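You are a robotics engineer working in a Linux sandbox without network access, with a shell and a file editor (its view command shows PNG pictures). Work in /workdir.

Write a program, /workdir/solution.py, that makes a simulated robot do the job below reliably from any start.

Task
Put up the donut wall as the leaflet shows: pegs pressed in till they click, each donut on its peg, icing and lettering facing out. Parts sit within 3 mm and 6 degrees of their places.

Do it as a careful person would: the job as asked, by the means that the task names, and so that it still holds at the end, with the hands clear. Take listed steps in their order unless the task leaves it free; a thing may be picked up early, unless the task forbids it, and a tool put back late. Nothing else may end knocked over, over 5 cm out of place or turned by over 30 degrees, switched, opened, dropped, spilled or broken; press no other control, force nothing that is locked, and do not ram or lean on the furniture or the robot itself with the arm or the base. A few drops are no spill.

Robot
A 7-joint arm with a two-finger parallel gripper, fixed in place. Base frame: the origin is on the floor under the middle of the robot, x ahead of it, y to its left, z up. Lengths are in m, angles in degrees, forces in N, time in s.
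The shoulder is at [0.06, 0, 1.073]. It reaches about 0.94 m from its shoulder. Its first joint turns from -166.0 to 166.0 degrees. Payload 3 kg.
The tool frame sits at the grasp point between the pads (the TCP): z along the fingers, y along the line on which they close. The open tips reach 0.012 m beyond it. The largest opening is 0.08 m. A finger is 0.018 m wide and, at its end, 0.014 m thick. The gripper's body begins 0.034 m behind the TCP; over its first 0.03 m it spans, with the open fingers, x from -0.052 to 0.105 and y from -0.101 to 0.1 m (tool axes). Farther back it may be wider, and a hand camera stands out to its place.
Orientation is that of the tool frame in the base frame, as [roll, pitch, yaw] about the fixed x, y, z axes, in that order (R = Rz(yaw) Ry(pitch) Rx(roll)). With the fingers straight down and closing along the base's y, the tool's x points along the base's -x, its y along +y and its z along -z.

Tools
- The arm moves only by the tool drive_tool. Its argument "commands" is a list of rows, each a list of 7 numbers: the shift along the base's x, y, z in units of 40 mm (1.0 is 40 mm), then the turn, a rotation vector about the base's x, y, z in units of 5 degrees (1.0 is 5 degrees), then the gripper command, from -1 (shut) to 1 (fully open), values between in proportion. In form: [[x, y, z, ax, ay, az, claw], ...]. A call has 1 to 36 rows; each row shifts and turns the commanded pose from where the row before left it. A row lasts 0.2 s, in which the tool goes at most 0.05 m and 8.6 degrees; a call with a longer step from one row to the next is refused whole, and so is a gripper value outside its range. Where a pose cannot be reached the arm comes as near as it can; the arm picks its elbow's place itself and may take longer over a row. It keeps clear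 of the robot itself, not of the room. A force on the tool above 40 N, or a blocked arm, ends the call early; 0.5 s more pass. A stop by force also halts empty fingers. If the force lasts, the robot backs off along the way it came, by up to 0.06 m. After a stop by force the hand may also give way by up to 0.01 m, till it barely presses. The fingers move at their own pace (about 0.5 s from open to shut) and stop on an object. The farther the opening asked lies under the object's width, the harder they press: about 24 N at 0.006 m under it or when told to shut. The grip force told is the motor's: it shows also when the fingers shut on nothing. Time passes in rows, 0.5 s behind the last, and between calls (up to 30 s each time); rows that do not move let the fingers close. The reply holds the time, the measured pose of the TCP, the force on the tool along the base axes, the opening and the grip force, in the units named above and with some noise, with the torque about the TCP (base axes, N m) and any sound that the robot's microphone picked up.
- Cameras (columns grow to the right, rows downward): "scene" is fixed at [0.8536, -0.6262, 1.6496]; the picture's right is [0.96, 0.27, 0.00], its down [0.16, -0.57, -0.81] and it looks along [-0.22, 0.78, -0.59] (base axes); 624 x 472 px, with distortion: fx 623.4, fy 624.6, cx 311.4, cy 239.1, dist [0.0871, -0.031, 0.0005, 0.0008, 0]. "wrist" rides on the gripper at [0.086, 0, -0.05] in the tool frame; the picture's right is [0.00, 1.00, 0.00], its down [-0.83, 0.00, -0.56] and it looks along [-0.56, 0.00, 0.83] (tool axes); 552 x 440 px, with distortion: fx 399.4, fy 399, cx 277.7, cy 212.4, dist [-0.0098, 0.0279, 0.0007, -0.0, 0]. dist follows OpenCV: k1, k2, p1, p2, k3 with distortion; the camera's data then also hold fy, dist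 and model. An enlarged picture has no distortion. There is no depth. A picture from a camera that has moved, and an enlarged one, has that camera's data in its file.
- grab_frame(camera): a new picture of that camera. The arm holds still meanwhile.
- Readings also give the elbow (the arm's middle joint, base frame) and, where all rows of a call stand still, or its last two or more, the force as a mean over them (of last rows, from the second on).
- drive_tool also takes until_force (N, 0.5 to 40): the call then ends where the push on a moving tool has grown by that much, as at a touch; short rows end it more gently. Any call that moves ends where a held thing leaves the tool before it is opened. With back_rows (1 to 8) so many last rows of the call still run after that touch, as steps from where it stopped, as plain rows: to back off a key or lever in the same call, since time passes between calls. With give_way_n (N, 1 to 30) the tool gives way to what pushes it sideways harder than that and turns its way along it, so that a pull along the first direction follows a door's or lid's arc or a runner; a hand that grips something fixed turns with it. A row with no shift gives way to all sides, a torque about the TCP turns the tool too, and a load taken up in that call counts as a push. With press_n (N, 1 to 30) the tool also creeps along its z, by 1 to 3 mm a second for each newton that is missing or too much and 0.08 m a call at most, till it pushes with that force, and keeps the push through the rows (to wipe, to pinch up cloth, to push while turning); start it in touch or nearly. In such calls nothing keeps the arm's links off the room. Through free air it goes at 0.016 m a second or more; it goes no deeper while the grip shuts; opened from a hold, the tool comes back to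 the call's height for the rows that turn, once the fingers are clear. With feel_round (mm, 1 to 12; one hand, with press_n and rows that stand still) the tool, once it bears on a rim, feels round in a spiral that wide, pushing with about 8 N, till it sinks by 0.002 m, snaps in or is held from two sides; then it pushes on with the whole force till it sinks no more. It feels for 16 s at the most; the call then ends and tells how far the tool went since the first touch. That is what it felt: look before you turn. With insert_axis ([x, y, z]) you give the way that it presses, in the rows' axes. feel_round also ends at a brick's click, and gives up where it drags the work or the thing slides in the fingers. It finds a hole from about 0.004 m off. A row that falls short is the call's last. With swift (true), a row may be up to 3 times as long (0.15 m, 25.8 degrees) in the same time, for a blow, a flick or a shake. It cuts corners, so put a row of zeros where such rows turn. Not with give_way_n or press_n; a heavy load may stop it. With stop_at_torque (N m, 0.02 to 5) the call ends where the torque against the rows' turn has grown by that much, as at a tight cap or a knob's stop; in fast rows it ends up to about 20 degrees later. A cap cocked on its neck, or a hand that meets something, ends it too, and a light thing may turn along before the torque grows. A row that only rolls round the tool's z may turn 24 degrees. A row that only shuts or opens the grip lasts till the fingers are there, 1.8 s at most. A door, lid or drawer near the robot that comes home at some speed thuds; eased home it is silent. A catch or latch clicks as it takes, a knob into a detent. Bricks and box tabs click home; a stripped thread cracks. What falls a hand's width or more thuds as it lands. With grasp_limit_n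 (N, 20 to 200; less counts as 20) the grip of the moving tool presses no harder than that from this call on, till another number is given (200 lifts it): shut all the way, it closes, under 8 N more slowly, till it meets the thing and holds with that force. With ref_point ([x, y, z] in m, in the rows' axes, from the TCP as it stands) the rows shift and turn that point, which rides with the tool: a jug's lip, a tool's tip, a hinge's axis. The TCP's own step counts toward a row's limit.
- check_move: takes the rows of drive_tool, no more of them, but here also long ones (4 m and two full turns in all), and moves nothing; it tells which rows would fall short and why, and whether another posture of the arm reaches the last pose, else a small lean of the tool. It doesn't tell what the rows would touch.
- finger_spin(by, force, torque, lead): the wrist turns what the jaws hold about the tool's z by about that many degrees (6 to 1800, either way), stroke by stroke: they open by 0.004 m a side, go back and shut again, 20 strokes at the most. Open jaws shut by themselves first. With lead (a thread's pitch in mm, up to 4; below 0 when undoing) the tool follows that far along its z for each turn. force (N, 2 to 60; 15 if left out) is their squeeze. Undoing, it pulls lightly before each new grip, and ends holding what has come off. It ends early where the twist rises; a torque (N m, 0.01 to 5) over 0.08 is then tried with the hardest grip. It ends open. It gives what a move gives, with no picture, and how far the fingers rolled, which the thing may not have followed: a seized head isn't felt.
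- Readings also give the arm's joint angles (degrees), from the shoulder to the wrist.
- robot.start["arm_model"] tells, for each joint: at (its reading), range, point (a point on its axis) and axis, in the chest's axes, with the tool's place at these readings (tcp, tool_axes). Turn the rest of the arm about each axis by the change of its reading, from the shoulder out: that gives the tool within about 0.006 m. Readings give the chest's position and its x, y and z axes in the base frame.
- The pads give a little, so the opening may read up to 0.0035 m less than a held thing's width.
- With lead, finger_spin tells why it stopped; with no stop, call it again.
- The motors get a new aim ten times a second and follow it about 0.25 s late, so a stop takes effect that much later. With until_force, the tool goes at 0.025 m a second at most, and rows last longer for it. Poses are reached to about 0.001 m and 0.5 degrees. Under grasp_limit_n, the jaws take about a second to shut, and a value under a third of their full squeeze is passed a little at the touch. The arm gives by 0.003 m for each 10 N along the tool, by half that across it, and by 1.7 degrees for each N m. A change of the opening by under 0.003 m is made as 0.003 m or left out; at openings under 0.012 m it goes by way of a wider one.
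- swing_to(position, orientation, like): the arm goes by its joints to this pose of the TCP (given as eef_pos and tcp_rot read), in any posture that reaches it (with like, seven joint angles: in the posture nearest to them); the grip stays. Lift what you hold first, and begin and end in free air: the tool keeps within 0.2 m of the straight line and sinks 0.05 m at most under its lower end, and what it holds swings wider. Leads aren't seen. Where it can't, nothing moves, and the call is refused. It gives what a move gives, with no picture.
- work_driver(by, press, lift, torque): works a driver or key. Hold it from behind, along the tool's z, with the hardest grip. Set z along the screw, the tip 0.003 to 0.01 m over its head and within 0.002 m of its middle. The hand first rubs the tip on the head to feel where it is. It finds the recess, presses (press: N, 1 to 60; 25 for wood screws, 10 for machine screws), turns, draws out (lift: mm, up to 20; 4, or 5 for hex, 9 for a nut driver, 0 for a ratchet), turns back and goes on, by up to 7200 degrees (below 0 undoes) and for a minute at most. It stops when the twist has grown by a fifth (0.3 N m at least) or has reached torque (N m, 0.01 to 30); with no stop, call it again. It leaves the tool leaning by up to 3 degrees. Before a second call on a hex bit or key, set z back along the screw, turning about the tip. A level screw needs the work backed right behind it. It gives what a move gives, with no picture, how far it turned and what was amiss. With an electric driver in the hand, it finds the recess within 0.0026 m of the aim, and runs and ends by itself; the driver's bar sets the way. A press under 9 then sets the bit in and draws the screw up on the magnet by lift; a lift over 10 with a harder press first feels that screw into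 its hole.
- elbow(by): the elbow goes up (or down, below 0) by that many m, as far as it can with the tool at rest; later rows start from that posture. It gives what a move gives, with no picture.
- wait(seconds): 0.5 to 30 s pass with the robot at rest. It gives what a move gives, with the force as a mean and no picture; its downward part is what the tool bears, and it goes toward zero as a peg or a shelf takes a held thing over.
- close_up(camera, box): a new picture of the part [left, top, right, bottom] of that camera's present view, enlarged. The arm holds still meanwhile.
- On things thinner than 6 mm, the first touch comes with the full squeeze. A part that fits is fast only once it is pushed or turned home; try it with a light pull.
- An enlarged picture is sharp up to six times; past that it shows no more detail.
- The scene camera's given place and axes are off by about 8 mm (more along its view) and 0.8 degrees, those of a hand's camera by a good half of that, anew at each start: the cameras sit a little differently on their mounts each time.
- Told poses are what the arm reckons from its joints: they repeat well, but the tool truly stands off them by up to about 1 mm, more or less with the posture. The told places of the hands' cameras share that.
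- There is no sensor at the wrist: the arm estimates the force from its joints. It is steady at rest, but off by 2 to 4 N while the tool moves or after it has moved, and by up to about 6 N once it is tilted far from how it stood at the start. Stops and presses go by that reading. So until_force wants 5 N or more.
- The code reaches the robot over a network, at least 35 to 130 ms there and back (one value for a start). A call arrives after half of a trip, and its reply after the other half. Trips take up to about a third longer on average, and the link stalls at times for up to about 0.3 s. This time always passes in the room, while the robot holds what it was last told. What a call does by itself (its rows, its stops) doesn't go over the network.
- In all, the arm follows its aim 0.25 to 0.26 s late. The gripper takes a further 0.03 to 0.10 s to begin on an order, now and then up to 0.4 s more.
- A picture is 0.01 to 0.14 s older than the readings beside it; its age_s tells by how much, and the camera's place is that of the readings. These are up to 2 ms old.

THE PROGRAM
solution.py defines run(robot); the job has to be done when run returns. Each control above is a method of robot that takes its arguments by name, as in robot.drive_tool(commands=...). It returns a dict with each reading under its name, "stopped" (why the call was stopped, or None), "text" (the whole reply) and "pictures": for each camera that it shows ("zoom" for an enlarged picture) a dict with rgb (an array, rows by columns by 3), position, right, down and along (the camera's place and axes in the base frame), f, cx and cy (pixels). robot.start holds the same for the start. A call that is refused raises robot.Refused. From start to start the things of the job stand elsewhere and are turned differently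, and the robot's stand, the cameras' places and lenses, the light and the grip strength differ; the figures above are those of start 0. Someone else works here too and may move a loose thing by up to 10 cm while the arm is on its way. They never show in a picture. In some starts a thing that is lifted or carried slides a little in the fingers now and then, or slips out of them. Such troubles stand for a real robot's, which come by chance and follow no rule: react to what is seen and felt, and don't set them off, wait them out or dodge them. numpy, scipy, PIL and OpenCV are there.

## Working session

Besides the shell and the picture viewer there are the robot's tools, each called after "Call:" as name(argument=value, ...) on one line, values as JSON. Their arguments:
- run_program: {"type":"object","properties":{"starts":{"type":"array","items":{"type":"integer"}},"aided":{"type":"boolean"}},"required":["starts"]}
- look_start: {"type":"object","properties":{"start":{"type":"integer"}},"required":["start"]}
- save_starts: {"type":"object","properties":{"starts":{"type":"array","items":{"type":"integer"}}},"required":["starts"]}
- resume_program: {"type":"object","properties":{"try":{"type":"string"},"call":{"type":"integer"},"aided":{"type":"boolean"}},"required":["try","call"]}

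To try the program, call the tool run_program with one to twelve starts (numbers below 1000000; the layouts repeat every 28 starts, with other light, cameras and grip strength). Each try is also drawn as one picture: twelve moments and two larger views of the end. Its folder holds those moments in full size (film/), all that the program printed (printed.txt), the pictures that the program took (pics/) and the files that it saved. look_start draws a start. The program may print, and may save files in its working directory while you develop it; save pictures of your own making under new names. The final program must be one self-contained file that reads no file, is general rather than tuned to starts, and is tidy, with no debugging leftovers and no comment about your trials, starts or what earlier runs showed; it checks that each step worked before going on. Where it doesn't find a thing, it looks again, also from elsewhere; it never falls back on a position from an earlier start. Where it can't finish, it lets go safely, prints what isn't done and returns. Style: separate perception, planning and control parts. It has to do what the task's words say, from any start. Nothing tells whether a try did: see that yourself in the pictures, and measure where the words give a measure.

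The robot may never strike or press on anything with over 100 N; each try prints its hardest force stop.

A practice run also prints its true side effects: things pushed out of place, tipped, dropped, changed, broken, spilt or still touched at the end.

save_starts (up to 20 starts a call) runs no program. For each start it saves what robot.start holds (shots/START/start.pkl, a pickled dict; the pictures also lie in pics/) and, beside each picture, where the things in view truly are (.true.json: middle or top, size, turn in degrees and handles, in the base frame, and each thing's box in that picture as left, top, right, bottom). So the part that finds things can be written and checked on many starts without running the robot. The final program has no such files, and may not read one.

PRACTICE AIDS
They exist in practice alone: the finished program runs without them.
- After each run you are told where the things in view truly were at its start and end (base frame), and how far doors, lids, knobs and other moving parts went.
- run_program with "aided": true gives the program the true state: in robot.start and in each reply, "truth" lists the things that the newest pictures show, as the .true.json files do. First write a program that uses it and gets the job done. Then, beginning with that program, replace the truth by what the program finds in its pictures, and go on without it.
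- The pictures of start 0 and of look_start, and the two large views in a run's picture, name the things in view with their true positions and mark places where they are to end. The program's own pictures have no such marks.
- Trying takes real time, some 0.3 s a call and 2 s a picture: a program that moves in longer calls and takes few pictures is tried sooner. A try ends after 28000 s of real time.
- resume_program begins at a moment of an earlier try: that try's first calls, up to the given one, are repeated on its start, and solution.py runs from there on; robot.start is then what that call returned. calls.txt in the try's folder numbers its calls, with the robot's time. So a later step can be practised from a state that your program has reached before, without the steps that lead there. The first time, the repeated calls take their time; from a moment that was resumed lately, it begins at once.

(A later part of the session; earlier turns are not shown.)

```bash
cd /workdir && cat src/c1_kin.py src/c2_grasps.py
```

```text
# ------------------------------------------------------------------------------------------------
# Planning: kinematics, clearance and routes
# ------------------------------------------------------------------------------------------------
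SHOULDER = np.array([0.06, 0, 1.073])
UPPER_ARM, FOREARM, HAND = np.array([[0.0825, 0, 0.316], [-0.0825, 0, 0.384], [-0.088, 0, 0.207]])
LIMITS = np.radians([[-164, 164], [-99, 99], [-164, 164], [6, 174], [-164, 164], [-33, 179], [-209, 119]])
JOINT_COST = np.array([1.0, 1.0, 0.8, 0.8, 0.6, 0.6, 0.4])
# Link (0 upper arm, 1 forearm, 2 its turning part, 3 wrist), place in the link, radius.
ARM_BALLS = [(0, (0, 0, 0.12), 0.07), (0, (0, 0, 0.22), 0.07), (0, (0.0825, 0.045, 0.316), 0.065),
             (0, (0.0825, -0.045, 0.316), 0.065), (1, (-0.0825, 0, 0.09), 0.065), (1, (-0.0825, 0, 0.16), 0.062),
             (2, (0, 0.06, -0.16), 0.045), (2, (0, 0.08, -0.11), 0.04), (2, (0, 0.08, -0.06), 0.042),
             (2, (0, 0.07, 0), 0.055), (3, (0, 0, 0), 0.052), (3, (-0.045, 0, 0), 0.05), (3, (-0.088, 0, -0.015), 0.05),
             (3, (-0.088, 0, 0.025), 0.048), (3, (-0.088, 0, 0.065), 0.046)]
HAND_BOXES = [Box.between(np.eye(4), low, high) for low, high in (
    ((-0.022, -0.102, -0.065), (0.022, 0.102, -0.034)), ((-0.031, -0.102, -0.105), (0.031, 0.102, -0.065)),
    ((-0.052, -0.017, -0.085), (-0.025, 0.017, -0.044)), ((0.025, -0.015, -0.112), (0.095, 0.015, -0.075)),
    ((0.071, -0.02, -0.082), (0.107, 0.02, -0.046)), ((-0.042, -0.042, -0.16), (0.042, 0.042, -0.105)))]


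def spin(angle, i, j):
    """Rotation matrices that turn axis i toward axis j."""
    result = np.zeros(np.shape(angle) + (3, 3))
    result[..., 3 - i - j, 3 - i - j] = 1
    result[..., i, i] = result[..., j, j] = np.cos(angle)
    result[..., j, i], result[..., i, j] = np.sin(angle), -np.sin(angle)
    return result


def about_z(angle):
    return spin(angle, 0, 1)


def about_y(angle):
    return spin(angle, 2, 0)


def forward(joints):
    """The tool's poses, and the rotation and origin of each link."""
    q = np.moveaxis(np.asarray(joints), -1, 0)
    upper = about_z(q[0]) @ about_y(q[1]) @ about_z(q[2])
    fore, elbow = upper @ about_y(q[3]), SHOULDER + upper @ UPPER_ARM
    roll, wrist = fore @ about_z(q[4]), elbow + fore @ FOREARM
    hand = roll @ about_y(q[5])
    tool = np.zeros(hand.shape[:-2] + (4, 4))
    tool[..., :3, :3], tool[..., :3, 3], tool[..., 3, 3] = hand @ about_z(q[6]), wrist + hand @ HAND, 1
    return tool, [(upper, SHOULDER), (fore, elbow), (roll, wrist), (hand, wrist)]


def leeway(joints):
    """How far the joints are from their limits, and the elbow from being straight."""
    return np.minimum(np.minimum(joints - LIMITS[:, 0], LIMITS[:, 1] - joints).min(-1), joints[..., 3] - 0.58)


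def within_reach(tools):
    """Whether the arm is long enough for these poses of the tool."""
    flange = tools[:, :3, 3] - HAND[2] * tools[:, :3, 2] - SHOULDER
    along, across = (flange * tools[:, :3, 2]).sum(1), np.linalg.norm(np.cross(flange, tools[:, :3, 2]), axis=1)
    return np.hypot(along, across + HAND[0]) < np.linalg.norm(UPPER_ARM) + np.linalg.norm(FOREARM) - 0.002


def postures(tool):
    """All postures that reach this pose of the tool, sampled along the last joint."""
    q7 = np.arange(*LIMITS[6], np.radians(2))
    hand = tool[:3, :3] @ about_z(-q7)
    reach = place(tool) - hand @ HAND - SHOULDER
    upper, fore = np.linalg.norm(UPPER_ARM), np.linalg.norm(FOREARM)
    bend = ((reach * reach).sum(1) - upper ** 2 - fore ** 2) / (2 * upper * fore)
    q4 = np.arccos(np.clip(bend, -1, 1)) + np.arctan2(*UPPER_ARM[::2]) - np.arctan2(*FOREARM[::2])
    in_fore, in_hand = about_y(-q4) @ UPPER_ARM + FOREARM, np.einsum("nji,nj->ni", hand, reach)
    sine = -in_hand[:, 1] / in_fore[:, 0]
    usable = (np.abs(bend) < 1) & (np.abs(sine) <= 1)
    q7, hand, q4, in_fore, in_hand, sine = (item[usable] for item in (q7, hand, q4, in_fore, in_hand, sine))
    found = []
    for q5 in (np.arcsin(sine), np.copysign(np.pi, sine) - np.arcsin(sine)):
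        q6 = np.arctan2(in_fore[:, 0] * np.cos(q5), in_fore[:, 2]) - np.arctan2(in_hand[:, 0], in_hand[:, 2])
        q6 = (q6 + np.pi) % (2 * np.pi) - np.pi
        arm = hand @ about_y(-q6) @ about_z(-q5) @ about_y(-q4)
        for s in (1, -1):
            found.append(np.c_[np.arctan2(s * arm[:, 1, 2], s * arm[:, 0, 2]), s * np.arccos(arm[:, 2, 2].clip(-1, 1)),
                               np.arctan2(s * arm[:, 2, 1], -s * arm[:, 2, 0]), q4, q5, q6, q7])
    found = np.vstack(found)
    return found[leeway(found) > 0.02]


def joint_distance(first, second):
    return np.linalg.norm((first - second) * JOINT_COST, axis=-1)


def stacked(boxes):
    return np.array([box.frame for box in boxes]), np.array([box.half for box in boxes])


def point_gaps(points, frames, half):
    """The distance of each point from each of the stacked boxes."""
    local = np.einsum("bji,...bj->...bi", frames[:, :3, :3], points[..., None, :] - frames[:, :3, 3])
    return np.linalg.norm(np.maximum(np.abs(local) - half, 0), axis=-1)


def box_gaps(tools, carried, obstacles):
    """For each tool pose, a lower bound of the gap between the boxes that it carries and the obstacles."""
    (frames, own), (others, other) = stacked(carried), stacked(obstacles)
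    frames = tools[:, None] @ frames
    gaps = point_gaps(frames[..., :3, 3], others, other) - np.linalg.norm(own, axis=1)[:, None]
    near = np.nonzero(gaps < 0.05)
    frames, own, others, other = frames[near[:2]], own[near[1]], others[near[2]], other[near[2]]
    axes = frames[:, :3, :3].swapaxes(1, 2) @ others[:, :3, :3]
    offset, size = np.einsum("nji,nj->ni", frames[:, :3, :3], others[:, :3, 3] - frames[:, :3, 3]), np.abs(axes)
    gap = np.maximum((np.abs(offset) - own - np.einsum("nij,nj->ni", size, other)).max(1),
                     (np.abs(np.einsum("nij,ni->nj", axes, offset)) - other
                      - np.einsum("nij,ni->nj", size, own)).max(1))
    for i, j in itertools.product(range(3), repeat=2):
        a, b, c, d = (i + 1) % 3, (i + 2) % 3, (j + 1) % 3, (j + 2) % 3
        across = (np.abs(offset[:, b] * axes[:, a, j] - offset[:, a] * axes[:, b, j])
                  - own[:, a] * size[:, b, j] - own[:, b] * size[:, a, j]
                  - other[:, c] * size[:, i, d] - other[:, d] * size[:, i, c])
        length = np.sqrt(np.maximum(1 - axes[:, i, j] ** 2, 0))
        gap = np.where(length > 0.05, np.maximum(gap, across / np.maximum(length, 0.05)), gap)
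    gaps[near] = np.maximum(gaps[near], gap)
    return gaps.min((1, 2))


def arm_gaps(joints, obstacles):
    """For each posture, the gap between the arm's links and the obstacles or the arm's own column."""
    links = forward(joints)[1]
    balls = np.stack([links[link][1] + links[link][0] @ np.array(at) for link, at, _ in ARM_BALLS], 1)
    radii = np.array([radius for _, _, radius in ARM_BALLS])
    room = point_gaps(balls, *stacked(obstacles)).min(-1) - radii
    above = np.maximum(balls[:, 6:, 2] - SHOULDER[2], 0)
    column = np.hypot(np.linalg.norm(balls[:, 6:, :2] - SHOULDER[:2], axis=-1), above) - radii[6:] - 0.1
    return np.minimum(room.min(1), column.min(1))


# A way to do something: the tool's poses in turn, how it holds a thing, and the posture to begin in.
Option = collections.namedtuple("Option", "cost tools hold joints", defaults=(None, None))


class Room:
    """What the arm has to keep clear of, as named lists of boxes; and where the fingers have been already."""

    def __init__(self):
        self.things = {"table": [Box.between(np.eye(4), (-2, -2, 0), (2, 2, TABLE_Z))],
                       "mast": [Box.between(np.eye(4), (-0.21, 0.11, 0), (-0.09, 0.23, 2))]}
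        self.middle, self.grasps_tried = np.eye(4), []
        self.expect_unseen(0.23)

    def expect_unseen(self, height):
        """Things that have not been found yet may be this tall."""
        self.things["unseen"] = [Box.between(np.eye(4), (-2, -2, 0), (2, 2, TABLE_Z + height))]

    def furnish(self, foot):
        """Enters what stands round the foot: the wall, the leaflet and the light-up letters."""
        self.middle, leaflet = foot, foot @ shift(0.085, 0, 0) @ turn(Y, 35)
        self.things.update(wall=[Box.between(foot, (0.32, -2, 0), (1, 2, 2))],
                           leaflet=[Box.between(leaflet, (0, -0.50, 0), (0.2, -0.02, 0.34))],
                           letters=[Box.between(foot, (-0.03, 0.55, 0), (0.1, 2, 0.045)),
                                    Box.between(foot, (0.0, 0.57, 0), (0.09, 2, 0.22))])

    def supposing(self, **changes):
        """The room as it would be after these changes."""
        room = copy.copy(self)
        room.things = {**self.things, **changes}
        return room

    def boxes(self, but=()):
        return [box for name, boxes in self.things.items() if name not in but for box in boxes]

    def boxes_of(self, *names):
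        return [box for name in names for box in self.things.get(name, [])]

    def hand_gap(self, tools, opening, load=(), but=()):
        return box_gaps(np.reshape(tools, (-1, 4, 4)), HAND_BOXES + finger_boxes(opening) + list(load), self.boxes(but))

    def inside(self, points):
        """How far points lie within the table's edges."""
        x, y, _ = np.moveaxis(carry(inverse(self.middle), points), -1, 0)
        return np.min([x + 0.295, 0.3 - x, y + 0.455, 0.7 - y], 0)

    def exposure(self, joints):
        """How high a carried thing is over the table; near and beyond its edges that counts for more."""
        points = forward(joints)[0][:, :3, 3]
        return points[:, 2] - TABLE_Z + 2 * np.maximum(0.07 - self.inside(points), 0)

    def gap(self, joints, opening, load, up=None):
        """The clearance of each posture; none where the tool's direction `up` leans too far."""
        tools = forward(joints)[0]
        own = Box.between(shift(SHOULDER), (-0.1, -0.1, -0.4), (0.1, 0.1, 0.1))
        carried = HAND_BOXES + finger_boxes(opening) + list(load)
        gap = np.minimum(box_gaps(tools, carried, self.boxes() + [own]), arm_gaps(joints, self.boxes()))
        return gap if up is None else np.where(tools[:, 2, :3] @ up > 0.85, gap, -1)

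    def follow(self, tools, near=None):
        """The best posture from which the arm can run through these poses in turn, and its cost."""
        joints = cost = None
        for tool in reversed(tools):
            here = postures(tool)
            if not len(here):
                return None, np.inf
            gap = arm_gaps(here, self.boxes())
            own = (8 * np.maximum(0.25 - leeway(here), 0) + 40 * np.maximum(0.04 - gap, 0)
                   + 4 * np.maximum(SHOULDER[2] + 0.05 - forward(here)[1][1][1][:, 2], 0))
            own[gap < 0.008] = np.inf
            if joints is not None:
                way = joint_distance(here[:, None], joints)
                own = np.maximum(own, (cost + np.where(way < 1.0, 0.3 * way, np.inf)).min(1))
            joints, cost = here, own
        if near is not None:
            cost = cost + 0.3 * joint_distance(joints, near)
        return (joints[np.argmin(cost)], cost.min()) if np.isfinite(cost.min()) else (None, np.inf)

    def choose(self, options, near, sequel=lambda option: option):
        """The best option, with the posture to begin it in, or None. `sequel` tells how it would go on, if it can."""
        best, lowest = None, np.inf
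        for option in sorted(options, key=lambda option: option.cost):
            if option.cost >= lowest:
                break
            joints, effort = self.follow(option.tools, near)
            option = option._replace(joints=joints)
            then = option.cost + effort < lowest and sequel(option)
            total = option.cost + effort + 0.3 * joint_distance(joints, then.joints) if then else np.inf
            if total < lowest:
                best, lowest = option, total
        return best

    def choose_first(self, options, near, sequel):
        """As `choose`, for sequels that take long to work out: the easiest option that can go on, and its sequel."""
        ways = [(option, *self.follow(option.tools, near))
                for option in sorted(options, key=lambda option: option.cost)[:150]]
        for option, joints, effort in sorted(ways, key=lambda way: way[0].cost + way[2]):
            then = np.isfinite(effort) and sequel(option._replace(joints=joints))
            if then:
                return option._replace(joints=joints), then
        return None, None

    def route(self, start, goal, held, margin, detour, random):
        """Postures by which the arm gets to the goal with this margin, or None. `held` is as for `gap`.

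        The exposure stays within `detour` of that at the ends. A tree grows from either end till the two meet.
        """
        ends = np.array([start, goal])
        end_gaps, ceiling = self.gap(ends, *held), self.exposure(ends).max() + detour

        def advance(first, second):
            """How far the arm gets from one posture toward another, and whether that is all the way."""
            way = np.linspace(first, second, 2 + int(joint_distance(first, second) / 0.04))
            need = np.minimum(margin, (end_gaps - 0.004 + 2 * margin * joint_distance(way[:, None], ends)).min(1))
            for k in range(0, len(way), 16):
                stretch = way[k:k + 16]
                blocked = np.flatnonzero((self.gap(stretch, *held) < need[k:k + 16])
                                         | (self.exposure(stretch) > ceiling))
                if len(blocked):
                    return way[max(k + blocked[0] - 3, 0)], False
            return second, True

        def grow(tree, target):
            path = min(tree, key=lambda path: joint_distance(path[-1], target))
            reached, arrived = advance(path[-1], target)
            if joint_distance(reached, path[-1]) > 0.05 or arrived:
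                path = path + [reached]
                tree.append(path)
            return path, arrived

        def straighten(path):
            path = [stop for a, b in zip(path, path[1:]) for stop in np.linspace(a, b, 4)[:-1]] + path[-1:]
            kept = [0]
            while kept[-1] < len(path) - 1:
                direct = (k for k in range(len(path) - 1, kept[-1] + 1, -1) if advance(path[kept[-1]], path[k])[1])
                kept.append(next(direct, kept[-1] + 1))
            return [path[k] for k in kept]

        if advance(start, goal)[1]:
            return [goal]
        trees, upward = ([[start]], [[goal]]), []
        for (rise, draw), end in itertools.product(((0.05, 0), (0.15, 0), (0.15, 0.2), (0.28, 0), (0.28, 0.2)), ends):
            tool = forward(end)[0]
            higher = postures(shift(rise * Z + draw * (SHOULDER - place(tool))) @ tool)
            upward.append(higher[np.argmin(joint_distance(higher, end))] if len(higher) else end)
        for count in range(600):
            side = count % 2
            around = trees[side][random.integers(len(trees[side]))][-1]
            target = (around + 0.4 * random.random() * (ends[1 - side] - around)
                      + 0.6 * random.random() * random.standard_normal(7))
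            target = upward[count] if count < len(upward) else np.clip(target, LIMITS[:, 0] + 0.1, LIMITS[:, 1] - 0.1)
            path, _ = grow(trees[side], np.maximum(target, [-9, -9, -9, 0.6, -9, -9, -9]))
            other, met = grow(trees[1 - side], path[-1])
            if met:
                path = path + other[-2::-1]
                return straighten(straighten(path if side else path[::-1])[::-1])[1:]
        return None


# ------------------------------------------------------------------------------------------------
# Planning: views, grasps and ways into place
# ------------------------------------------------------------------------------------------------
# How far the board can rock in its slot.
ROCK = 2.0
# Azimuths from straight ahead, elevations, distance and roll.
CALIBRATION_VIEWS = [((0, 25, -25), (74, 66), 0.5, 0), ((0,), (60, 52), 0.32, 0), ((-90, -65), (62, 70, 80), 0.28, 0),
                     ((0,), (70, 62, 54), 0.30, 180), ((90, 65), (62, 70, 80), 0.28, 0)]


def viewpoint(target, azimuth, elevation, distance, roll=0.0):
    """The tool pose from which the camera looks at the target, along this azimuth and so steeply down.

    With no roll the hand rides under the camera's far side; with a roll of 180, under its near side.
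    """
    along = bearing(azimuth) * np.cos(np.radians(elevation)) - Z * np.sin(np.radians(elevation))
    right = bearing(azimuth + 90)
    camera = pose(np.c_[right, np.cross(along, right), along], target - distance * along)
    return camera @ turn(Z, roll) @ inverse(CAMERA)


def downward(position, azimuth):
    """The tool pose with the fingers straight down and the camera toward this azimuth."""
    return pose(np.c_[bearing(azimuth), bearing(azimuth - 90), -Z], position)


def views(room, target, azimuths, elevations, distance):
    """Unblocked views of the target. Azimuths and elevations come in the order of preference."""
    options = [Option(0.12 * (i + j), [viewpoint(target, azimuth, elevation, distance, roll)])
               for i, azimuth in enumerate(azimuths) for j, elevation in enumerate(elevations) for roll in (0, 180)]
    gaps = room.hand_gap([option.tools[0] for option in options], 0.08)
    tall = [box for name in ("board", "leaflet") for box in room.things.get(name, []) if not box.holds(target, 0.02)]
    return [option for option, gap in zip(options, gaps)
            if gap > 0.02 and not any(box.hides(place(option.tools[0] @ CAMERA), target) for box in tall)]


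def grasps(room, thing, holds, opening, back, lift):
    """The ways to take a thing: from `back` behind the hold, then up by `lift`.

    `holds` are pairs of a cost and the tool's pose in the thing's frame. Tight and repeated ones cost more.
    """
    tools = np.array([thing @ hold for _, hold in holds])
    holds, tools = list(itertools.compress(holds, within_reach(tools))), tools[within_reach(tools)]
    if not holds:
        return []
    paths = [tools @ shift(0, 0, -back * share) for share in (1, 0.5, 0.2, 0)]
    gaps = np.min([room.hand_gap(path, opening, but=("unseen", "table")) for path in paths], 0)
    above = box_gaps(tools, HAND_BOXES + finger_boxes(opening), room.things["table"])
    repeats = sum(((np.linalg.norm(tools[:, :3, 3] - place(tried), axis=1) < 0.015)
                   & (np.abs(tools[:, :3, 1] @ tried[:3, 1]) > 0.95)
                   & (tools[:, :3, 2] @ tried[:3, 2] > 0.9) for tried in room.grasps_tried), np.zeros(len(tools)))
    return [Option(cost + 60 * max(0.012 - gap, 0) + 1.5 * repeat, [start, tool, shift(0, 0, lift) @ tool], hold)
            for (cost, hold), start, tool, gap, height, repeat in zip(holds, paths[0], tools, gaps, above, repeats)
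            if gap > 0.002 and height > 0.0008]


def edge_holds(heights, offsets, tilts, skews=(0,), rolls=(0,)):
    """Holds from above on a thing that is thin along its x: off its middle, tilted in its plane, askew to it."""
    return [(12 * abs(offset) + 0.03 * abs(tilt) + 0.02 * abs(skew) + 0.04 * abs(roll) + 60 * (height - heights[0]),
             downward((0, offset, height), side + skew) @ turn(Y, tilt) @ turn(X, roll))
            for height, offset, side, tilt, skew, roll
            in itertools.product(heights, offsets, (90, -90), tilts, skews, rolls)]


def pinched(hold):
    """The hold on a light, boxy thing once the shutting fingers have turned it square to them."""
    axis = np.cross(hold[:3, 1], max([X, Y, Z, -X, -Y, -Z], key=lambda normal: normal @ hold[:3, 1]))
    return pose(turn(unit(axis), np.degrees(np.arcsin(np.linalg.norm(axis))))[:3, :3] @ hold[:3, :3], place(hold))


def between_fingers(size, hold):
    """The width of a boxy thing in this hold."""
    return size[np.argmax(np.abs(hold[:3, 1]))]


def round_holds(height, tilts=(0,)):
    """Holds from above on a round thing, from every side; tilted ones are shallower."""
    return [(0.06 * abs(tilt),
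             downward((0, 0, 0), azimuth) @ turn(Y, tilt) @ shift(0, 0, -height - 0.00012 * abs(tilt)))
            for azimuth in range(0, 360, 15) for tilt in tilts]


def lying_holds(along, azimuths, skews, tilts, offsets=(0,)):
    """Holds from above on a peg that lies with its x down; at azimuth 0 the camera is toward its free end."""
    return [(0.02 * abs(tilt) + 0.04 * abs(skew) + 600 * spare + 150 * abs(offset), shift(0, 0, along) @ turn(Y, -90)
             @ downward((0, 0, 0.007 + 0.00012 * min(abs(tilt), 30) + spare), azimuth + skew) @ shift(offset, 0, 0)
             @ turn(Y, tilt))
            for azimuth, skew, tilt, offset, spare
            in itertools.product(azimuths, skews, tilts, offsets, (0.0003, 0.0015, 0.003))]


BOARD_HOLDS = [(cost + 100 * abs(hold[1, 3]), hold)
               for cost, hold in edge_holds((0.190, 0.194, 0.198), either_way(0.02), either_way(8, 16, 24, 32, 40))]
SIGN_HOLDS = edge_holds((0.033, 0.037), either_way(0.02), either_way(10, 20, 30))
SIGN_FETCHES = edge_holds((0.030, 0.037), either_way(0.017, 0.034, 0.048), (-20, 0, 20, 28, 35, 42), either_way(20, 32),
                          either_way(12, 21, 28))
PEG_HOLDS = [(0.15 * tilt, downward((0, 0, PEG_BODY - 0.008), azimuth) @ turn(Y, -tilt))
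             for azimuth in range(0, 360, 15) for tilt in (0, 10, 20)]
DONUT_HOLDS = round_holds(0.004, (*either_way(12, 24, 36), 48))

# Holds for things that have fallen: near the sign's ends, across a peg, and all round a donut.
SIGN_END_HOLDS = [(2 + 200 * (height - 0.007) + 0.02 * abs(tilt - 45) + 0.08 * abs(skew),
                   shift(SIGN[2] / 2 * Z) @ turn(Y, roll) @ downward((0, 0.05 * end, height), 90 * side + skew)
                   @ turn(Y, -end * side * tilt))
                  for roll, end, side, height, tilt, skew in itertools.product(
                      (0, 90, 180, 270), (1, -1), (1, -1), (0.007, 0.009), (-15, 0, 15, 30, 45, 60), either_way(20))]
LYING_PEG_HOLDS = lying_holds(0.035, (0,), (0,), (0, -12, -20, -27))
PEG_FETCHES = (lying_holds(PEG_SIZE[2] / 2 - PEG_TENON, (0, 180), either_way(15, 30), either_way(14, 27))
               + lying_holds(PEG_SIZE[2] / 2 - PEG_TENON, (90, -90), either_way(5, 12), (*either_way(14, 27), 42, 58),
                             either_way(0.008))
               + [(2, turn(X, 180) @ downward((0, 0, -0.006), azimuth) @ turn(Y, 44)) for azimuth in range(0, 360, 20)])
TURNING_HOLDS = [(200 * back, downward((0, 0, 0), azimuth) @ turn(Y, tilt) @ shift(0, 0, -back))
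                 for azimuth in range(0, 360, 15) for tilt in range(-180, 180, 12) for back in (0.002, 0.005, 0.008)]


def upright_hold(hold):
    """The same hold on a round thing, with the thing's frame turned so that the camera is toward its x."""
    return turn(Z, -90 - heading(hold[:, 1])) @ hold


def on_end(hold):
    """The pose over a spot in which the sign stands on one end, with the hand that so holds it at the other."""
    return shift(SIGN[1] / 2 * Z) @ turn(X, 90 * np.sign(hold[1, 3])) @ shift(-SIGN[2] / 2 * Z)


def on_its_side(hold):
    """The pose over a spot in which a peg lies, and the same hold on it with the hand on top."""
    hold = pinched(hold) if hold[0, 2] > 0.8 else hold
    return shift(PEG_RADIUS * Z) @ turn(Y, 90), turn(Z, -heading(hold[:, 2])) @ hold


def laying(hold):
    """The best pose over a spot in which to let go of a donut so held, so that it ends icing up; and its cost.

    The hand may keep it from lying level or from touching the table; then it topples or sinks the rest of the way.
    """
    hand, ways = np.concatenate([box.filled(1) for box in HAND_BOXES + finger_boxes(0.072)]), []
    for tilt in either_way(15, 30, 45, 55, 62, 68):
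        resting = DONUT_HEIGHT / 2 + 0.018 * abs(np.sin(np.radians(tilt))) + 0.002
        height = max(resting, 0.006 - carry(turn(Y, tilt) @ hold, hand)[:, 2].min())
        ways.append((0.03 * abs(tilt) + 150 * (height - resting), shift(0, 0, height) @ turn(Y, tilt)))
    return min(ways, key=lambda way: way[0])


def free_places(room, clearance, hold, boxes):
    """The ways to set a thing down on bare table. The hold and its boxes are given from the spot for it."""
    outline = np.concatenate([box.filled(0.012) for box in boxes])
    hand = np.concatenate([box.moved(hold).filled(0.02) for box in HAND_BOXES + finger_boxes(0.07)])
    spots = carry(room.middle, grid(np.r_[-0.23:-0.09:0.022], np.r_[-0.4:0.4:0.03], [0]))
    things = [shift(spot) @ turn(Z, yaw) for spot in spots[clearance(spots) > 0.03] for yaw in range(0, 360, 24)]
    spaces = [clearance(carry(thing, outline)).min() * clearance(carry(thing, hand[hand[:, 2] < 0.015])).all()
              for thing in things]
    options = [Option(40 * max(0.04 - space, 0) + 15 * max(0.12 - room.inside(place(thing)), 0)
                      + 3 * abs(np.linalg.norm((place(thing) - SHOULDER)[:2]) - 0.52),
                      [shift(0, 0, 0.06) @ thing @ hold, thing @ hold, thing @ hold @ shift(0, 0, -0.06)], thing)
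               for thing, space in zip(things, spaces) if space > 0.008]
    if not options:
        return []
    gaps = room.hand_gap([option.tools[1:] for option in options], 0.07, but=("table", "unseen")).reshape(-1, 2).min(1)
    usable = (gaps > 0.012) & within_reach(np.array([option.tools[1] for option in options]))
    return sorted(itertools.compress(options, usable), key=lambda option: option.cost)[:150]


def corner_first(side):
    """The board's poses, from its seat, that bring one corner into the slot and then the whole edge.

    The corner is drawn across the slot till it drops in, and along it to its end.
    """
    corner, rim = side * BOARD[1] / 2 * Y, SLOT[2]
    stages = [(-4, -14, 14, 5, 3), (-4, -14, -3, 5, 3), (5, -14, -3.5, 5, 3), (0, -14, -5, 5, 0), (0, -14, -10, 5, 0),
              (0, 4, -10, 5, 0), (0, 4, -11, 0, 0), (0, 1, -17, 0, 0)]
    return [shift(corner + np.array([x, side * y, z]) / 1000 + rim * Z) @ turn(Y, -lean) @ turn(X, -side * tilt)
            @ shift(-corner)
            for x, y, z, tilt, lean in stages]
```

```bash
cd /workdir && ls runs | tr '\n' ' ' | tail -c 2500; echo; grep -l "^peg False" runs/*/printed.txt | tail -20; grep -h "^peg False" runs/0[12][0-9]_*/printed.txt runs/030*/printed.txt | head -30; cat dev/presses.py; cat src/b4_wall.py
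```

```text
002_start1 004_start16 005_start16 006_start16 007_start16 008_start16 009_start16 010_start16 011_start16 012_start16 013_start0 013_start1 013_start2 013_start3 013_start4 013_start5 013_start6 013_start7 013_start8 013_start9 014_start5 014_start8 015_start10 015_start11 015_start12 015_start13 015_start14 015_start15 015_start17 015_start18 015_start19 015_start20 015_start21 015_start22 016_start12 017_start12 018_start12 019_start28 019_start29 019_start30 019_start31 019_start32 019_start33 019_start34 019_start35 019_start36 019_start37 020_start33 021_start36 021_start37 021_start38 021_start39 021_start41 021_start42 021_start44 021_start47 021_start48 021_start53 022_start28 022_start29 022_start32 022_start33 022_start36 022_start37 022_start38 022_start44 023_start29 023_start32 023_start35 023_start36 023_start37 023_start39 023_start41 023_start47 023_start48 023_start53 024_start29 024_start32 024_start35 024_start36 024_start37 024_start41 024_start47 024_start53 025_start29 025_start32 025_start35 025_start36 025_start37 025_start41 025_start47 025_start53 026_start23 026_start24 026_start25 026_start26 026_start27 026_start40 026_start43 026_start45 026_start46 026_start49 026_start50 026_start55 027_start24 027_start43 027_start46 027_start51 027_start54 027_start56 027_start57 027_start58 027_start59 027_start60 027_start61 027_start62 028_start54 029_start54 030_start54 031_start100 031_start101 031_start102 031_start103 031_start104 031_start105 031_start106 031_start107 031_start108 031_start109 031_start110 031_start111 033_start110 034_start104 035_start104 036_start104 037_start104 038_start104 
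import sys
for d in sys.argv[1:]:
    L=[l.split() for l in open(d+'/calls.txt')]; t=[0]+[float(l[1]) for l in L]; out=[]
    i=0
    while i<len(L):
        if L[i][3].startswith('grab'):
            j=i+1
            while j<len(L) and L[j][3].startswith('drive'): j+=1
            du=[round(t[k+1]-t[k],1) for k in range(i+1,j)]
            if len(du)>=6 and max(du)>2.9: out.append('%s:%s'%(L[i][0],du))
            i=j
        else: i+=1
    print(d[-12:]); print('\n'.join('   '+o for o in out))


# ------------------------------------------------------------------------------------------------
# Perception: the wall as it goes up
# ------------------------------------------------------------------------------------------------
def wall_outline(eye, empty_holes, bare_pegs):
    """The edges of the board in its slot, of its empty holes, and of its pegs near their shoulders."""
    x, y = -BOARD[0] / 2, BOARD[1] / 2
    parts = [board_outline(eye),
             edge((x - 0.0004, -y, SLOT[2]), (x - 0.0004, y, SLOT[2]), Z, unit(0.15 * GREEN - LIGHT), 0.004)]
    out = np.array([(0, *bearing(angle)[:2]) for angle in np.arange(0, 360, 22.5)])
    parts += [curve((x, *HOLES[index]) + HOLE_RADIUS * out, np.cross(X, out), -out, WARM) for index in empty_holes]
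    for index in bare_pegs:
        samples = part_outline(peg_outline, on_wall(np.eye(4), index), eye)
        parts.append(samples[samples[:, 0, 0] > x - 0.012])
    return np.concatenate(parts)


def fit_wall(picture, guesses, empty_holes, bare_pegs, enough=0.5):
    """The seated board's pose as this picture has it, or None."""
    board, support, _ = max((fit([picture], lambda eye: wall_outline(eye, empty_holes, bare_pegs), guess,
                                 [0.0015, 0.0015, 0.0015, 0.25, 1.5, 0.3], 0.007) for guess in guesses),
                            key=lambda result: result[1])
    return board if support > enough else None


def aligned(picture, seen, board):
    """The picture with its camera moved so that the board, seen at one pose, is at the other."""
    other = copy.copy(picture)
    other.told = board @ inverse(seen) @ picture.told
    return other


def fit_hung_sign(pictures, home):
    """The sign on its tab with the lettering out, or None."""
    sign, support, _ = fit(pictures, lambda eye: box_outline(SIGN, eye, None), home, [0.001, 0.004, 0.008, 4, 1, 1],
                           0.008, 1.0)
    facings = [lettering(picture, sign) for picture in pictures]
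    faces_out = any(facing is not None and facing[:, 0] @ sign[:, 0] > 0 for facing in facings)
    return sign if support > 0.72 and faces_out else None


def fit_hung_donut(pictures, board, index):
    """The donut on this peg, or None. Its icing makes it seem a millimetre further out than it is."""
    others = [box for other in range(len(HOLES)) if other != index
              for box in donut_boxes(donut_place(board, other))]
    tip = Box.between(on_wall(board, index), (-PEG_RADIUS, -PEG_RADIUS, 0.024), (PEG_RADIUS, PEG_RADIUS, PEG_BODY))
    donut, support, _ = fit([picture.behind(others + [tip], 0.001) for picture in pictures],
                            lambda eye: donut_outline(eye, ICINGS[index]), donut_place(board, index),
                            [0.001, 0.001, 0.006, 6, 3, 0], 0.009, swell=1.0)
    return donut @ shift(0, 0, -0.001) if support > 0.45 else None


# ------------------------------------------------------------------------------------------------
# Perception: the donut in the hand
# ------------------------------------------------------------------------------------------------
def sprinkles(picture):
    hues = np.dstack(tones(cv2.GaussianBlur(picture.rgb, (0, 0), 1.5))[1:])
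    return hues - cv2.GaussianBlur(hues, (0, 0), 7)


def slid(first, second, hold):
    """How the donut has moved in the fingers between two pictures, in its own frame; None if it is gone.

    Its sprinkles are matched; it can shift between the pads, and turn about the line that joins them.
    """
    out = np.tile([bearing(angle) for angle in range(0, 360, 3)], (4, 1))
    radius, height = np.repeat([[0.024, 0.0235, 0.018, 0.013], [0, 0.005, 0.0095, 0.007]], 120, 1)[:, :, None]
    spots, normals = radius * out + height * Z, unit((radius - 0.018) * out + height * Z)

    def in_room(picture, step):
        squashed = spots * (1, picture.opening / (2 * DONUT_RADIUS), 1)
        return carry(picture.tool @ inverse(hold) @ nudge([step[0], 0, step[1], 0, step[2], 0]), squashed)

    facing = (normals * unit(carry(hold, place(CAMERA)) - spots)).sum(1) > 0.35
    spots = spots[facing & first.shows(in_room(first, np.zeros(3)), rim=8)]
    if len(spots) < 20:
        return None
    wanted = unit(first.sample(first.project(in_room(first, np.zeros(3))), sprinkles(first)).ravel())
    pattern = sprinkles(second)

    def likeness(step):
        found = second.sample(second.project(in_room(second, step)), pattern).ravel()
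        return unit(found) @ wanted - 0.001 * np.sum((step / (0.002, 0.002, 4)) ** 2)

    best = np.zeros(3)
    for size, count in ((1, 6), (0.4, 2), (0.15, 2)):
        best = max(best + size * grid(*[np.arange(-count, count + 1)] * 3) * (0.0012, 0.0012, 4), key=likeness)
    print("slid", (best * (1000, 1000, 1)).round(1), round(likeness(best), 2))  # DEV
    return nudge([best[0], 0, best[1], 0, best[2], 0]) if likeness(best) > 0.45 else None
```

```bash
cd /workdir && cat runs/031_start106/printed.txt; echo ----; cat runs/031_start103/printed.txt; echo ----; cat runs/031_start111/printed.txt; ls runs/031_start106 runs/031_start106/pics | head -30; ls runs/031_start106/pics | wc -l
```

```text
put up board: the board did not go into the slot
put up sign: the arm did not get to where it was sent
put up sign: the sign was not found
put up sign: the sign was not found
put up sign: the sign was not found
hang donut: it slipped out of the fingers
hang donut: the donut had to be laid out first
hang donut: it slipped out of the fingers
hang donut: the donut had to be laid out first
hang donut: the donut has slid too far in the fingers
hang donut: it slipped out of the fingers
hang donut: it slipped out of the fingers
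hang donut: no white donut was found
hang donut: the donut has slid too far in the fingers
hang donut: found no way to lay the donut out
hang donut: no white donut was found
hang donut: no white donut was found
hang donut: no white donut was found
Not done: donut 4 (white) is not hung
----
press peg: no hole is within reach
press peg: no hole is within reach
press peg: no hole is within reach
The donut wall is up.
----
hang donut: found no way to lay the donut out
hang donut: found no way to lay the donut out
hang donut: found no way to lay the donut out
hang donut: the fingers met something
hang donut: the donut had to be laid out first
The donut wall is up.
runs/031_start106:
calls.txt
film
film.png
pics
printed.txt
solution.py

runs/031_start106/pics:
000_scene.json
000_scene.png
000_wrist.json
000_wrist.png
003_wrist.json
003_wrist.png
006_wrist.json
006_wrist.png
009_wrist.json
009_wrist.png
011_wrist.json
011_wrist.png
013_wrist.json
013_wrist.png
016_wrist.json
016_wrist.png
018_wrist.json
018_wrist.png
022_wrist.json
022_wrist.png
026_wrist.json
1476
```

```bash
cd /workdir && grep -l "peg False" runs/*/log.txt | tail -20; grep -h "peg False" runs/*/log.txt | tail -30; cat dev/pp.py; wc -l runs/031_start106/calls.txt; head -5 runs/031_start106/calls.txt
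```

```text
runs/021_start38/log.txt
runs/021_start47/log.txt
runs/023_start36/log.txt
runs/023_start48/log.txt
runs/024_start36/log.txt
## target peg False
## target peg False
## peg False [-0.4  1.5  0.6]
## target peg False
## peg False [-1.   0.1  3.5]
"""python dev/pp.py run ncols scale n1 n2 ... | a-b : pictures by file number"""
import sys,glob,os,cv2,numpy as np
run,nc,k=sys.argv[1],int(sys.argv[2]),float(sys.argv[3])
fs={int(os.path.basename(f).split('_')[0]):f for f in glob.glob('runs/%s/pics/*_wrist.png'%run)}
ns=[]
for a in sys.argv[4:]:
    lo,hi=(a.split('-')*2)[:2]; ns+=[n for n in sorted(fs) if int(lo)<=n<=int(hi)]
ims=[]
for n in ns:
    im=cv2.resize(cv2.imread(fs[n]),None,fx=k,fy=k,interpolation=cv2.INTER_AREA if k<1 else cv2.INTER_CUBIC); cv2.putText(im,str(n),(3,15),0,0.55,(0,255,255),2); ims.append(im)
while len(ims)%nc: ims.append(ims[0]*0)
cv2.imwrite('dev/g.png',np.vstack([np.hstack(ims[i:i+nc]) for i in range(0,len(ims),nc)])); print(ns)
2513 runs/031_start106/calls.txt
1 2.2 s drive_tool
2 4.9 s swing_to
3 5.0 s grab_frame
4 8.2 s swing_to
5 8.3 s grab_frame
```

View /workdir/runs/031_start106/film.png

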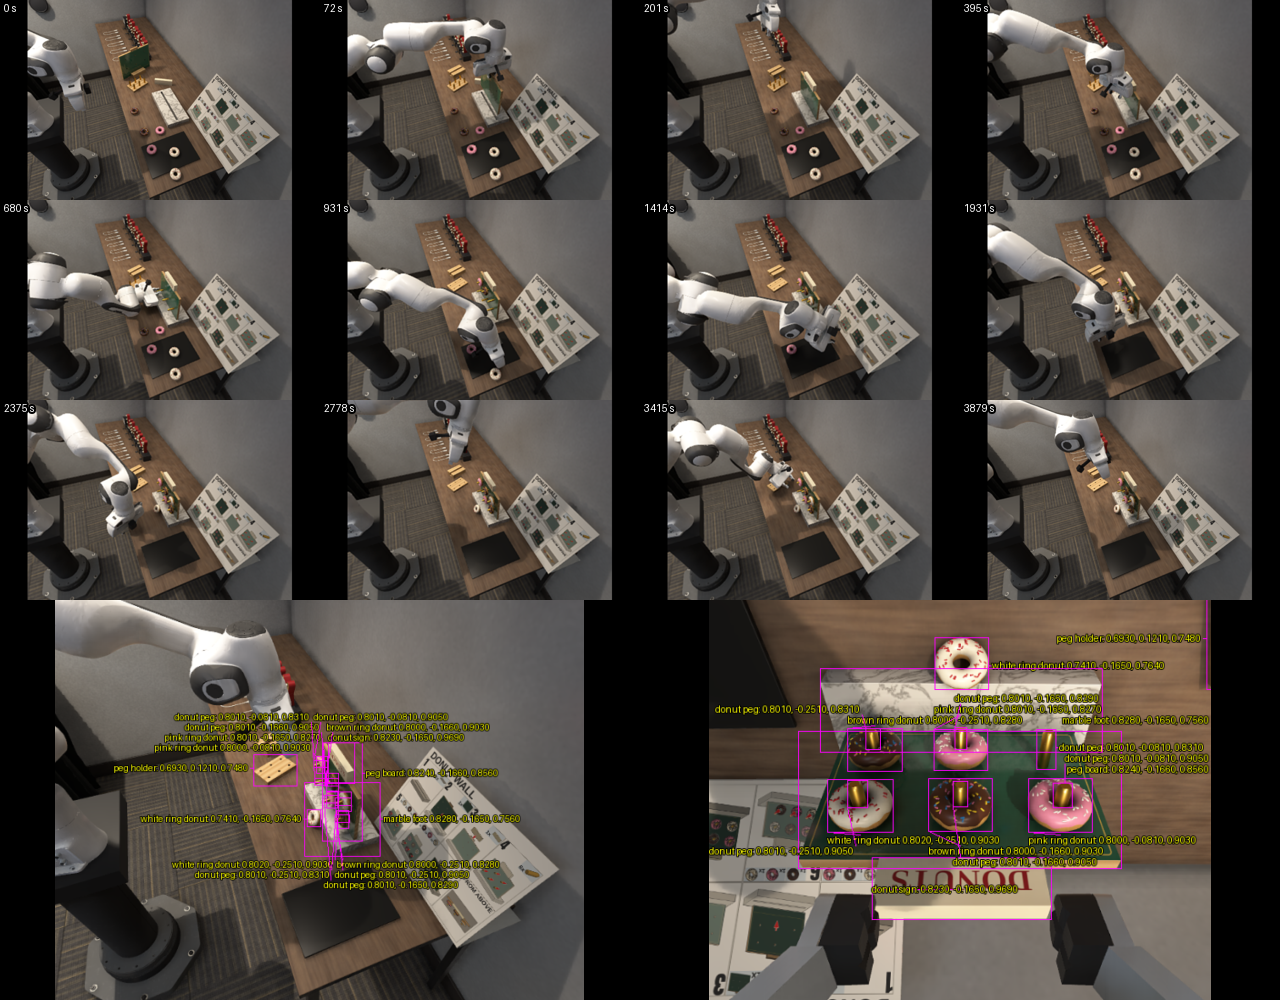

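```bash
cd /workdir && cat src/b5_fallen.py; cat dev/run_dev.py; cat dev/lib.py
```

```text
# ------------------------------------------------------------------------------------------------
# Perception: things that have fallen, and may lie in any way
# ------------------------------------------------------------------------------------------------
PAINTS = {"brass": lambda plan: ndimage.binary_fill_holes(is_brass(plan.warm, plan.gold)),
          "dough": lambda plan: (plan.gold > 12) & (plan.warm > 21),
          "pink": lambda plan: (plan.gold < -22) & (plan.warm > 12),
          "brown": lambda plan: (plan.gold < -8) & (plan.warm > 12),
          "white": lambda plan: (np.abs(plan.gold) < 12) & (plan.warm < 12) & (plan.light > 24),
          "cream": lambda plan: ndimage.binary_fill_holes(is_cream(plan))}

# A thing's surface points for each of its paints, from its middle; that middle in its own frame; the
# attitudes to try; its outline; the poses in which it looks much the same; and the size of a cell.
Shape = collections.namedtuple("Shape", "surfaces middle attitudes outline twins cell")


def turned(profile, spacing):
    """Points on the surface that a line of (radius, z) sweeps round the z axis."""
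    line = np.concatenate([np.linspace(a, b, 2 + int(np.linalg.norm(np.subtract(a, b)) / spacing))[1:]
                           for a, b in zip(profile, profile[1:])])
    return np.array([radius * bearing(angle) + z * Z for radius, z in line
                     for angle in np.linspace(0, 360, 1 + int(2 * np.pi * radius / spacing), endpoint=False)])


def all_directions(count=200):
    """Poses whose z axes are spread evenly over all directions."""
    return [along_axis(np.sqrt(1 - z * z) * bearing(137.508 * k) + z * Z, np.zeros(3))
            for k, z in enumerate(np.linspace(-1, 1, count))]


def lying_peg_outline(eye):
    side = unit(np.cross(Z, eye))
    tenon = [edge(HOLE_RADIUS * out - 0.002 * Z, HOLE_RADIUS * out - PEG_TENON * Z, -out, BRASS, 0.0015)
             for out in (-side, side)]
    return np.concatenate([peg_outline(eye), *tenon])


@functools.cache
def peg_shape():
    middle = (PEG_BODY - PEG_TENON) / 2 * Z
    profile = [(0, -PEG_TENON), (0.003, -PEG_TENON), (0.004, -0.007), (0.004, 0), (PEG_RADIUS, 0),
               (PEG_RADIUS, PEG_BODY - 0.002), (0.004, PEG_BODY), (0, PEG_BODY)]
    return Shape({"brass": turned(profile, 0.0007) - middle}, middle, all_directions(), lying_peg_outline,
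                 [np.eye(4), shift(2 * middle) @ turn(X, 180)], 0.001)


@functools.cache
def donut_shape(colour):
    half = (DONUT_RADIUS - DONUT_HOLE) / 2
    points = turned([(DONUT_HOLE + half, 0) + bearing(angle)[:2] * (half, DONUT_HEIGHT / 2)
                     for angle in range(0, 361, 6)], 0.0014)
    return Shape({colour: points[points[:, 2] > -0.001], "dough": points[points[:, 2] <= -0.001]}, np.zeros(3),
                 all_directions(), lambda eye: donut_outline(eye, colour), [np.eye(4)], 0.002)


@functools.cache
def sign_shape():
    points = Box(np.eye(4), SIGN).filled(0.002)
    attitudes = [turn(Z, yaw) @ turn(X, tilt) @ turn(Y, roll) for yaw in range(0, 180, 8)
                 for tilt, roll in [(90, 0)] + list(itertools.product(either_way(15), (0, 45, 90, 135)))]
    return Shape({"cream": points[(np.abs(points) > SIGN / 2 - 1e-4).any(1)]}, SIGN[2] / 2 * Z, attitudes,
                 lambda eye: box_outline(SIGN, eye, None), [np.eye(4)], 0.003)


def painted(plan, picture, paints, known):
    """For each paint: 1 where the plan shows it, -1 where it shows none of them, 0 elsewhere and on known things."""
    beyond, clear = 2 * plan.points - picture.eye, plan.shown.copy()
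    for box in known:
        clear &= ~box.grown(0.003).hides(picture.eye, beyond)
    masks = [ndimage.binary_closing(PAINTS[paint](plan)) for paint in paints]
    bare = ~ndimage.binary_closing(np.any(masks, 0), iterations=2)
    return [np.float32(clear & mask) - (clear & bare) for mask in masks]


def patches(picture, shape, known, foot):
    """The places on the table or the foot that show a good deal of one of the shape's paints, the likeliest first."""
    plan, found = Plan(picture, ground(picture, TABLE_Z + 0.037), 0.45, 0.002), []
    area = sum(len(points) for points in shape.surfaces.values()) * shape.cell ** 2 / 8
    for layer in painted(plan, picture, shape.surfaces, known):
        labels, _ = ndimage.label(ndimage.binary_opening((layer > 0) & picture.looks_down_on(plan.points)))
        for label, size in enumerate(np.bincount(labels.ravel()) * plan.cell ** 2 / area):
            if label and 0.12 < size < 3:
                pixel = picture.project(plan.points[labels == label].mean(0))
                low, high = (picture.at_height(pixel, TABLE_Z + height) for height in (0.015, FOOT[2] + 0.012))
                found.append((abs(np.log(size)), high if foot.holds(high - 0.02 * Z, -0.005) else low))
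    return [spot for _, spot in sorted(found, key=lambda item: item[0])]


class Sighting:
    """What a picture shows of a shape's paints round a spot, drawn on the plane there that faces the camera."""

    def __init__(self, picture, shape, spot, margin, known=()):
        self.points = np.concatenate(list(shape.surfaces.values()))
        self.paints = np.repeat(np.arange(len(shape.surfaces)), [len(points) for points in shape.surfaces.values()])
        self.half = int(1.4 * np.linalg.norm(self.points, axis=1).max() / shape.cell)
        self.plan = Plan(picture, along_axis(picture.eye - spot, spot), (self.half + 0.5) * shape.cell + margin,
                         shape.cell)
        self.layers = painted(self.plan, picture, shape.surfaces, known)
        self.distance = np.linalg.norm(picture.eye - spot)

    def cells(self, points, limit):
        """Where points, given from the spot, fall in a square of cells that reaches so far; and their depths."""
        local = points @ self.plan.frame[:3, :3]
        flat = local[:, :2] * self.distance / (self.distance - local[:, 2:]) / self.plan.cell
        return (np.round(flat).astype(int).clip(-limit, limit) + limit).T, local[:, 2]

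    def agreement(self, attitude):
        """For each shift of the shape so turned, the area with the right paint less that without; and its own area."""
        cells, depths = self.cells(self.points @ attitude[:3, :3].T, self.half)
        stencil, order = np.full((2 * self.half + 1,) * 2, -1), np.argsort(depths)
        stencil[tuple(cells[:, order])] = self.paints[order]
        return (sum(cv2.matchTemplate(layer, np.float32(stencil == paint), cv2.TM_CCORR)
                    for paint, layer in enumerate(self.layers)),
                np.sum(stencil >= 0))


def likeness(pictures, shape, thing, known=()):
    """From -1 to 1, how well the pictures' colours agree with the shape at this pose."""
    sums = [Sighting(picture, shape, carry(thing, shape.middle), 0, known).agreement(thing) for picture in pictures]
    return sum(score.item() for score, _ in sums) / sum(area for _, area in sums)


def lies_there(picture, shape, thing):
    """Whether the picture agrees with the shape at this pose, as far as it can tell without depth."""
    again, support, _ = fit([picture], shape.outline, thing, [0.003, 0.003, 0.003, 3, 3, 3], 0.004, swell=0.5)
    aside = np.linalg.norm(np.cross(place(again) - place(thing), unit(place(thing) - picture.eye)))
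    print("lies there", round(support, 2), round(aside, 4), round(likeness([picture], shape, thing), 2))  # DEV
    return aside < 0.004 and support > (0.4 if likeness([picture], shape, thing) > 0.1 else 0.7)


def above_table(thing, shape):
    """The pose, raised if it has the shape reach into the table."""
    lowest = carry(thing, np.concatenate(list(shape.surfaces.values())) + shape.middle)[:, 2].min()
    return shift(0, 0, max(TABLE_Z - lowest, 0)) @ thing


def locate(pictures, shape, spot, known):
    """The pose of the shape that lies near the spot, from pictures taken from several sides; or None."""
    for margin in (0.045, 0.012):
        sightings = [Sighting(picture, shape, spot, margin, known) for picture in pictures]
        offsets = grid(*[np.linspace(-margin, margin, 41)] * 3)
        offsets = offsets[offsets[:, 2] + spot[2] > TABLE_Z + 0.003]
        scores = [np.array([sighting.agreement(attitude)[0] for attitude in shape.attitudes]) for sighting in sightings]
        cells = [sighting.cells(offsets, score.shape[1] // 2)[0] for sighting, score in zip(sightings, scores)]
        likely = np.argsort(-sum(score.max(0)[tuple(at)] for score, at in zip(scores, cells)))[:2000]
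        totals = sum(score[:, at[0, likely], at[1, likely]] for score, at in zip(scores, cells))
        attitude, offset = np.unravel_index(np.argmax(totals), totals.shape)
        spot = spot + offsets[likely[offset]]
    guess = shift(spot) @ shape.attitudes[attitude] @ shift(-shape.middle)
    fits = [fit(pictures, shape.outline, guess @ twin, [0.003, 0.003, 0.003, 8, 8, 8], 0.005, swell=0.5)[:2]
            for twin in shape.twins]
    thing, support = max(fits, key=lambda found: found[1] + likeness(pictures, shape, found[0], known))
    print("located", place(thing), [(round(s, 2), round(likeness(pictures, shape, t, known), 2)) for t, s in fits])  # DEV
    enough = 0.5 if likeness(pictures, shape, thing, known) > 0.2 else 0.85
    return above_table(thing, shape) if support > enough else None
def run(robot):
    robot=Spy(robot); job=Job(robot); robot.arm=job.arm
    import builtins
    robot.drops={}; robot.rng=np.random.default_rng(int(abs(robot.start['eef_pos'][0])*1e5))
    globals()['print']=lambda *a: robot.log('## '+' '.join(str(x) for x in a))
    np.set_printoptions(precision=4,suppress=True)
    try: job.do()
    except Exception as e:
        import traceback; robot.log('## FAIL '+traceback.format_exc()); builtins.print('FAIL',repr(e))
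    job.stand_clear(); print('END: ',job.undone())
    json.dump(dict(foot=job.foot is not None and job.foot.tolist()),open('state.json','w'))
    robot.wait(seconds=3); robot.grab_frame(camera='scene'); job.look()
import sys, json, glob, os, pickle, time
exec(''.join(open(f).read() for f in sorted(glob.glob('/workdir/src/[a-c]*.py'))))
np.set_printoptions(precision=4,suppress=True,linewidth=180)
def raw(path):
    j=json.load(open(path[:-4]+'.json')); j['rgb']=cv2.imread(path)[:,:,::-1].copy(); return j
def save(n,im):
    im=np.clip(im,0,255).astype(np.uint8); cv2.imwrite(n,im[:,:,::-1] if im.ndim==3 else im)
def tile(ims,n):
    ims=[np.clip(i if i.ndim==3 else np.dstack([i]*3),0,255).astype(np.uint8) for i in ims]
    h=max(i.shape[0] for i in ims); w=max(i.shape[1] for i in ims); o=[]
    for i in ims:
        c=np.zeros((h,w,3),np.uint8); c[:i.shape[0],:i.shape[1]]=i; o.append(c)
    while len(o)%n: o.append(o[0]*0)
    return np.vstack([np.hstack(o[k:k+n]) for k in range(0,len(o),n)])
def label(im,t):
    im=np.ascontiguousarray(np.clip(im,0,255).astype(np.uint8)); cv2.putText(im,str(t),(3,13),0,0.45,(255,255,0),1); return im
def P(path,mount=np.eye(4),opening=0.08,gain=np.ones(3)):
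    p=Picture(raw(path),mount,gain,opening); return p
def draw(pic,outline,frame,im=None,col=(0,255,0),k=1):
    im=cv2.resize(pic.rgb,None,fx=k,fy=k,interpolation=cv2.INTER_CUBIC).clip(0,255).astype(np.uint8) if im is None else im
    pts=carry(frame,outline(carry(inverse(frame),pic.eye))[:,0]); pts=pts[pic.shows(pts)]
    for u in pic.project(pts): cv2.circle(im,tuple(int(round(c*16)) for c in (u+0.5)*k-0.5),10,col,-1,cv2.LINE_AA,4)
    return im
def shots(run):
    idx=json.load(open(run+'/index.json')); fs=sorted((f for f in glob.glob(run+'/pics/*.png') if not os.path.basename(f).startswith('000')),key=lambda f:int(os.path.basename(f).split('_')[0]))
    fs=fs[-len(idx):]
    for i,f in zip(idx,fs): i['file']=f
    return idx
def pic_of(i,mount=None,gain=None): return P(i['file'],np.array(i['mount']) if mount is None else mount,i['opening'],np.array(i.get('gain',np.ones(3))) if gain is None else gain)
```

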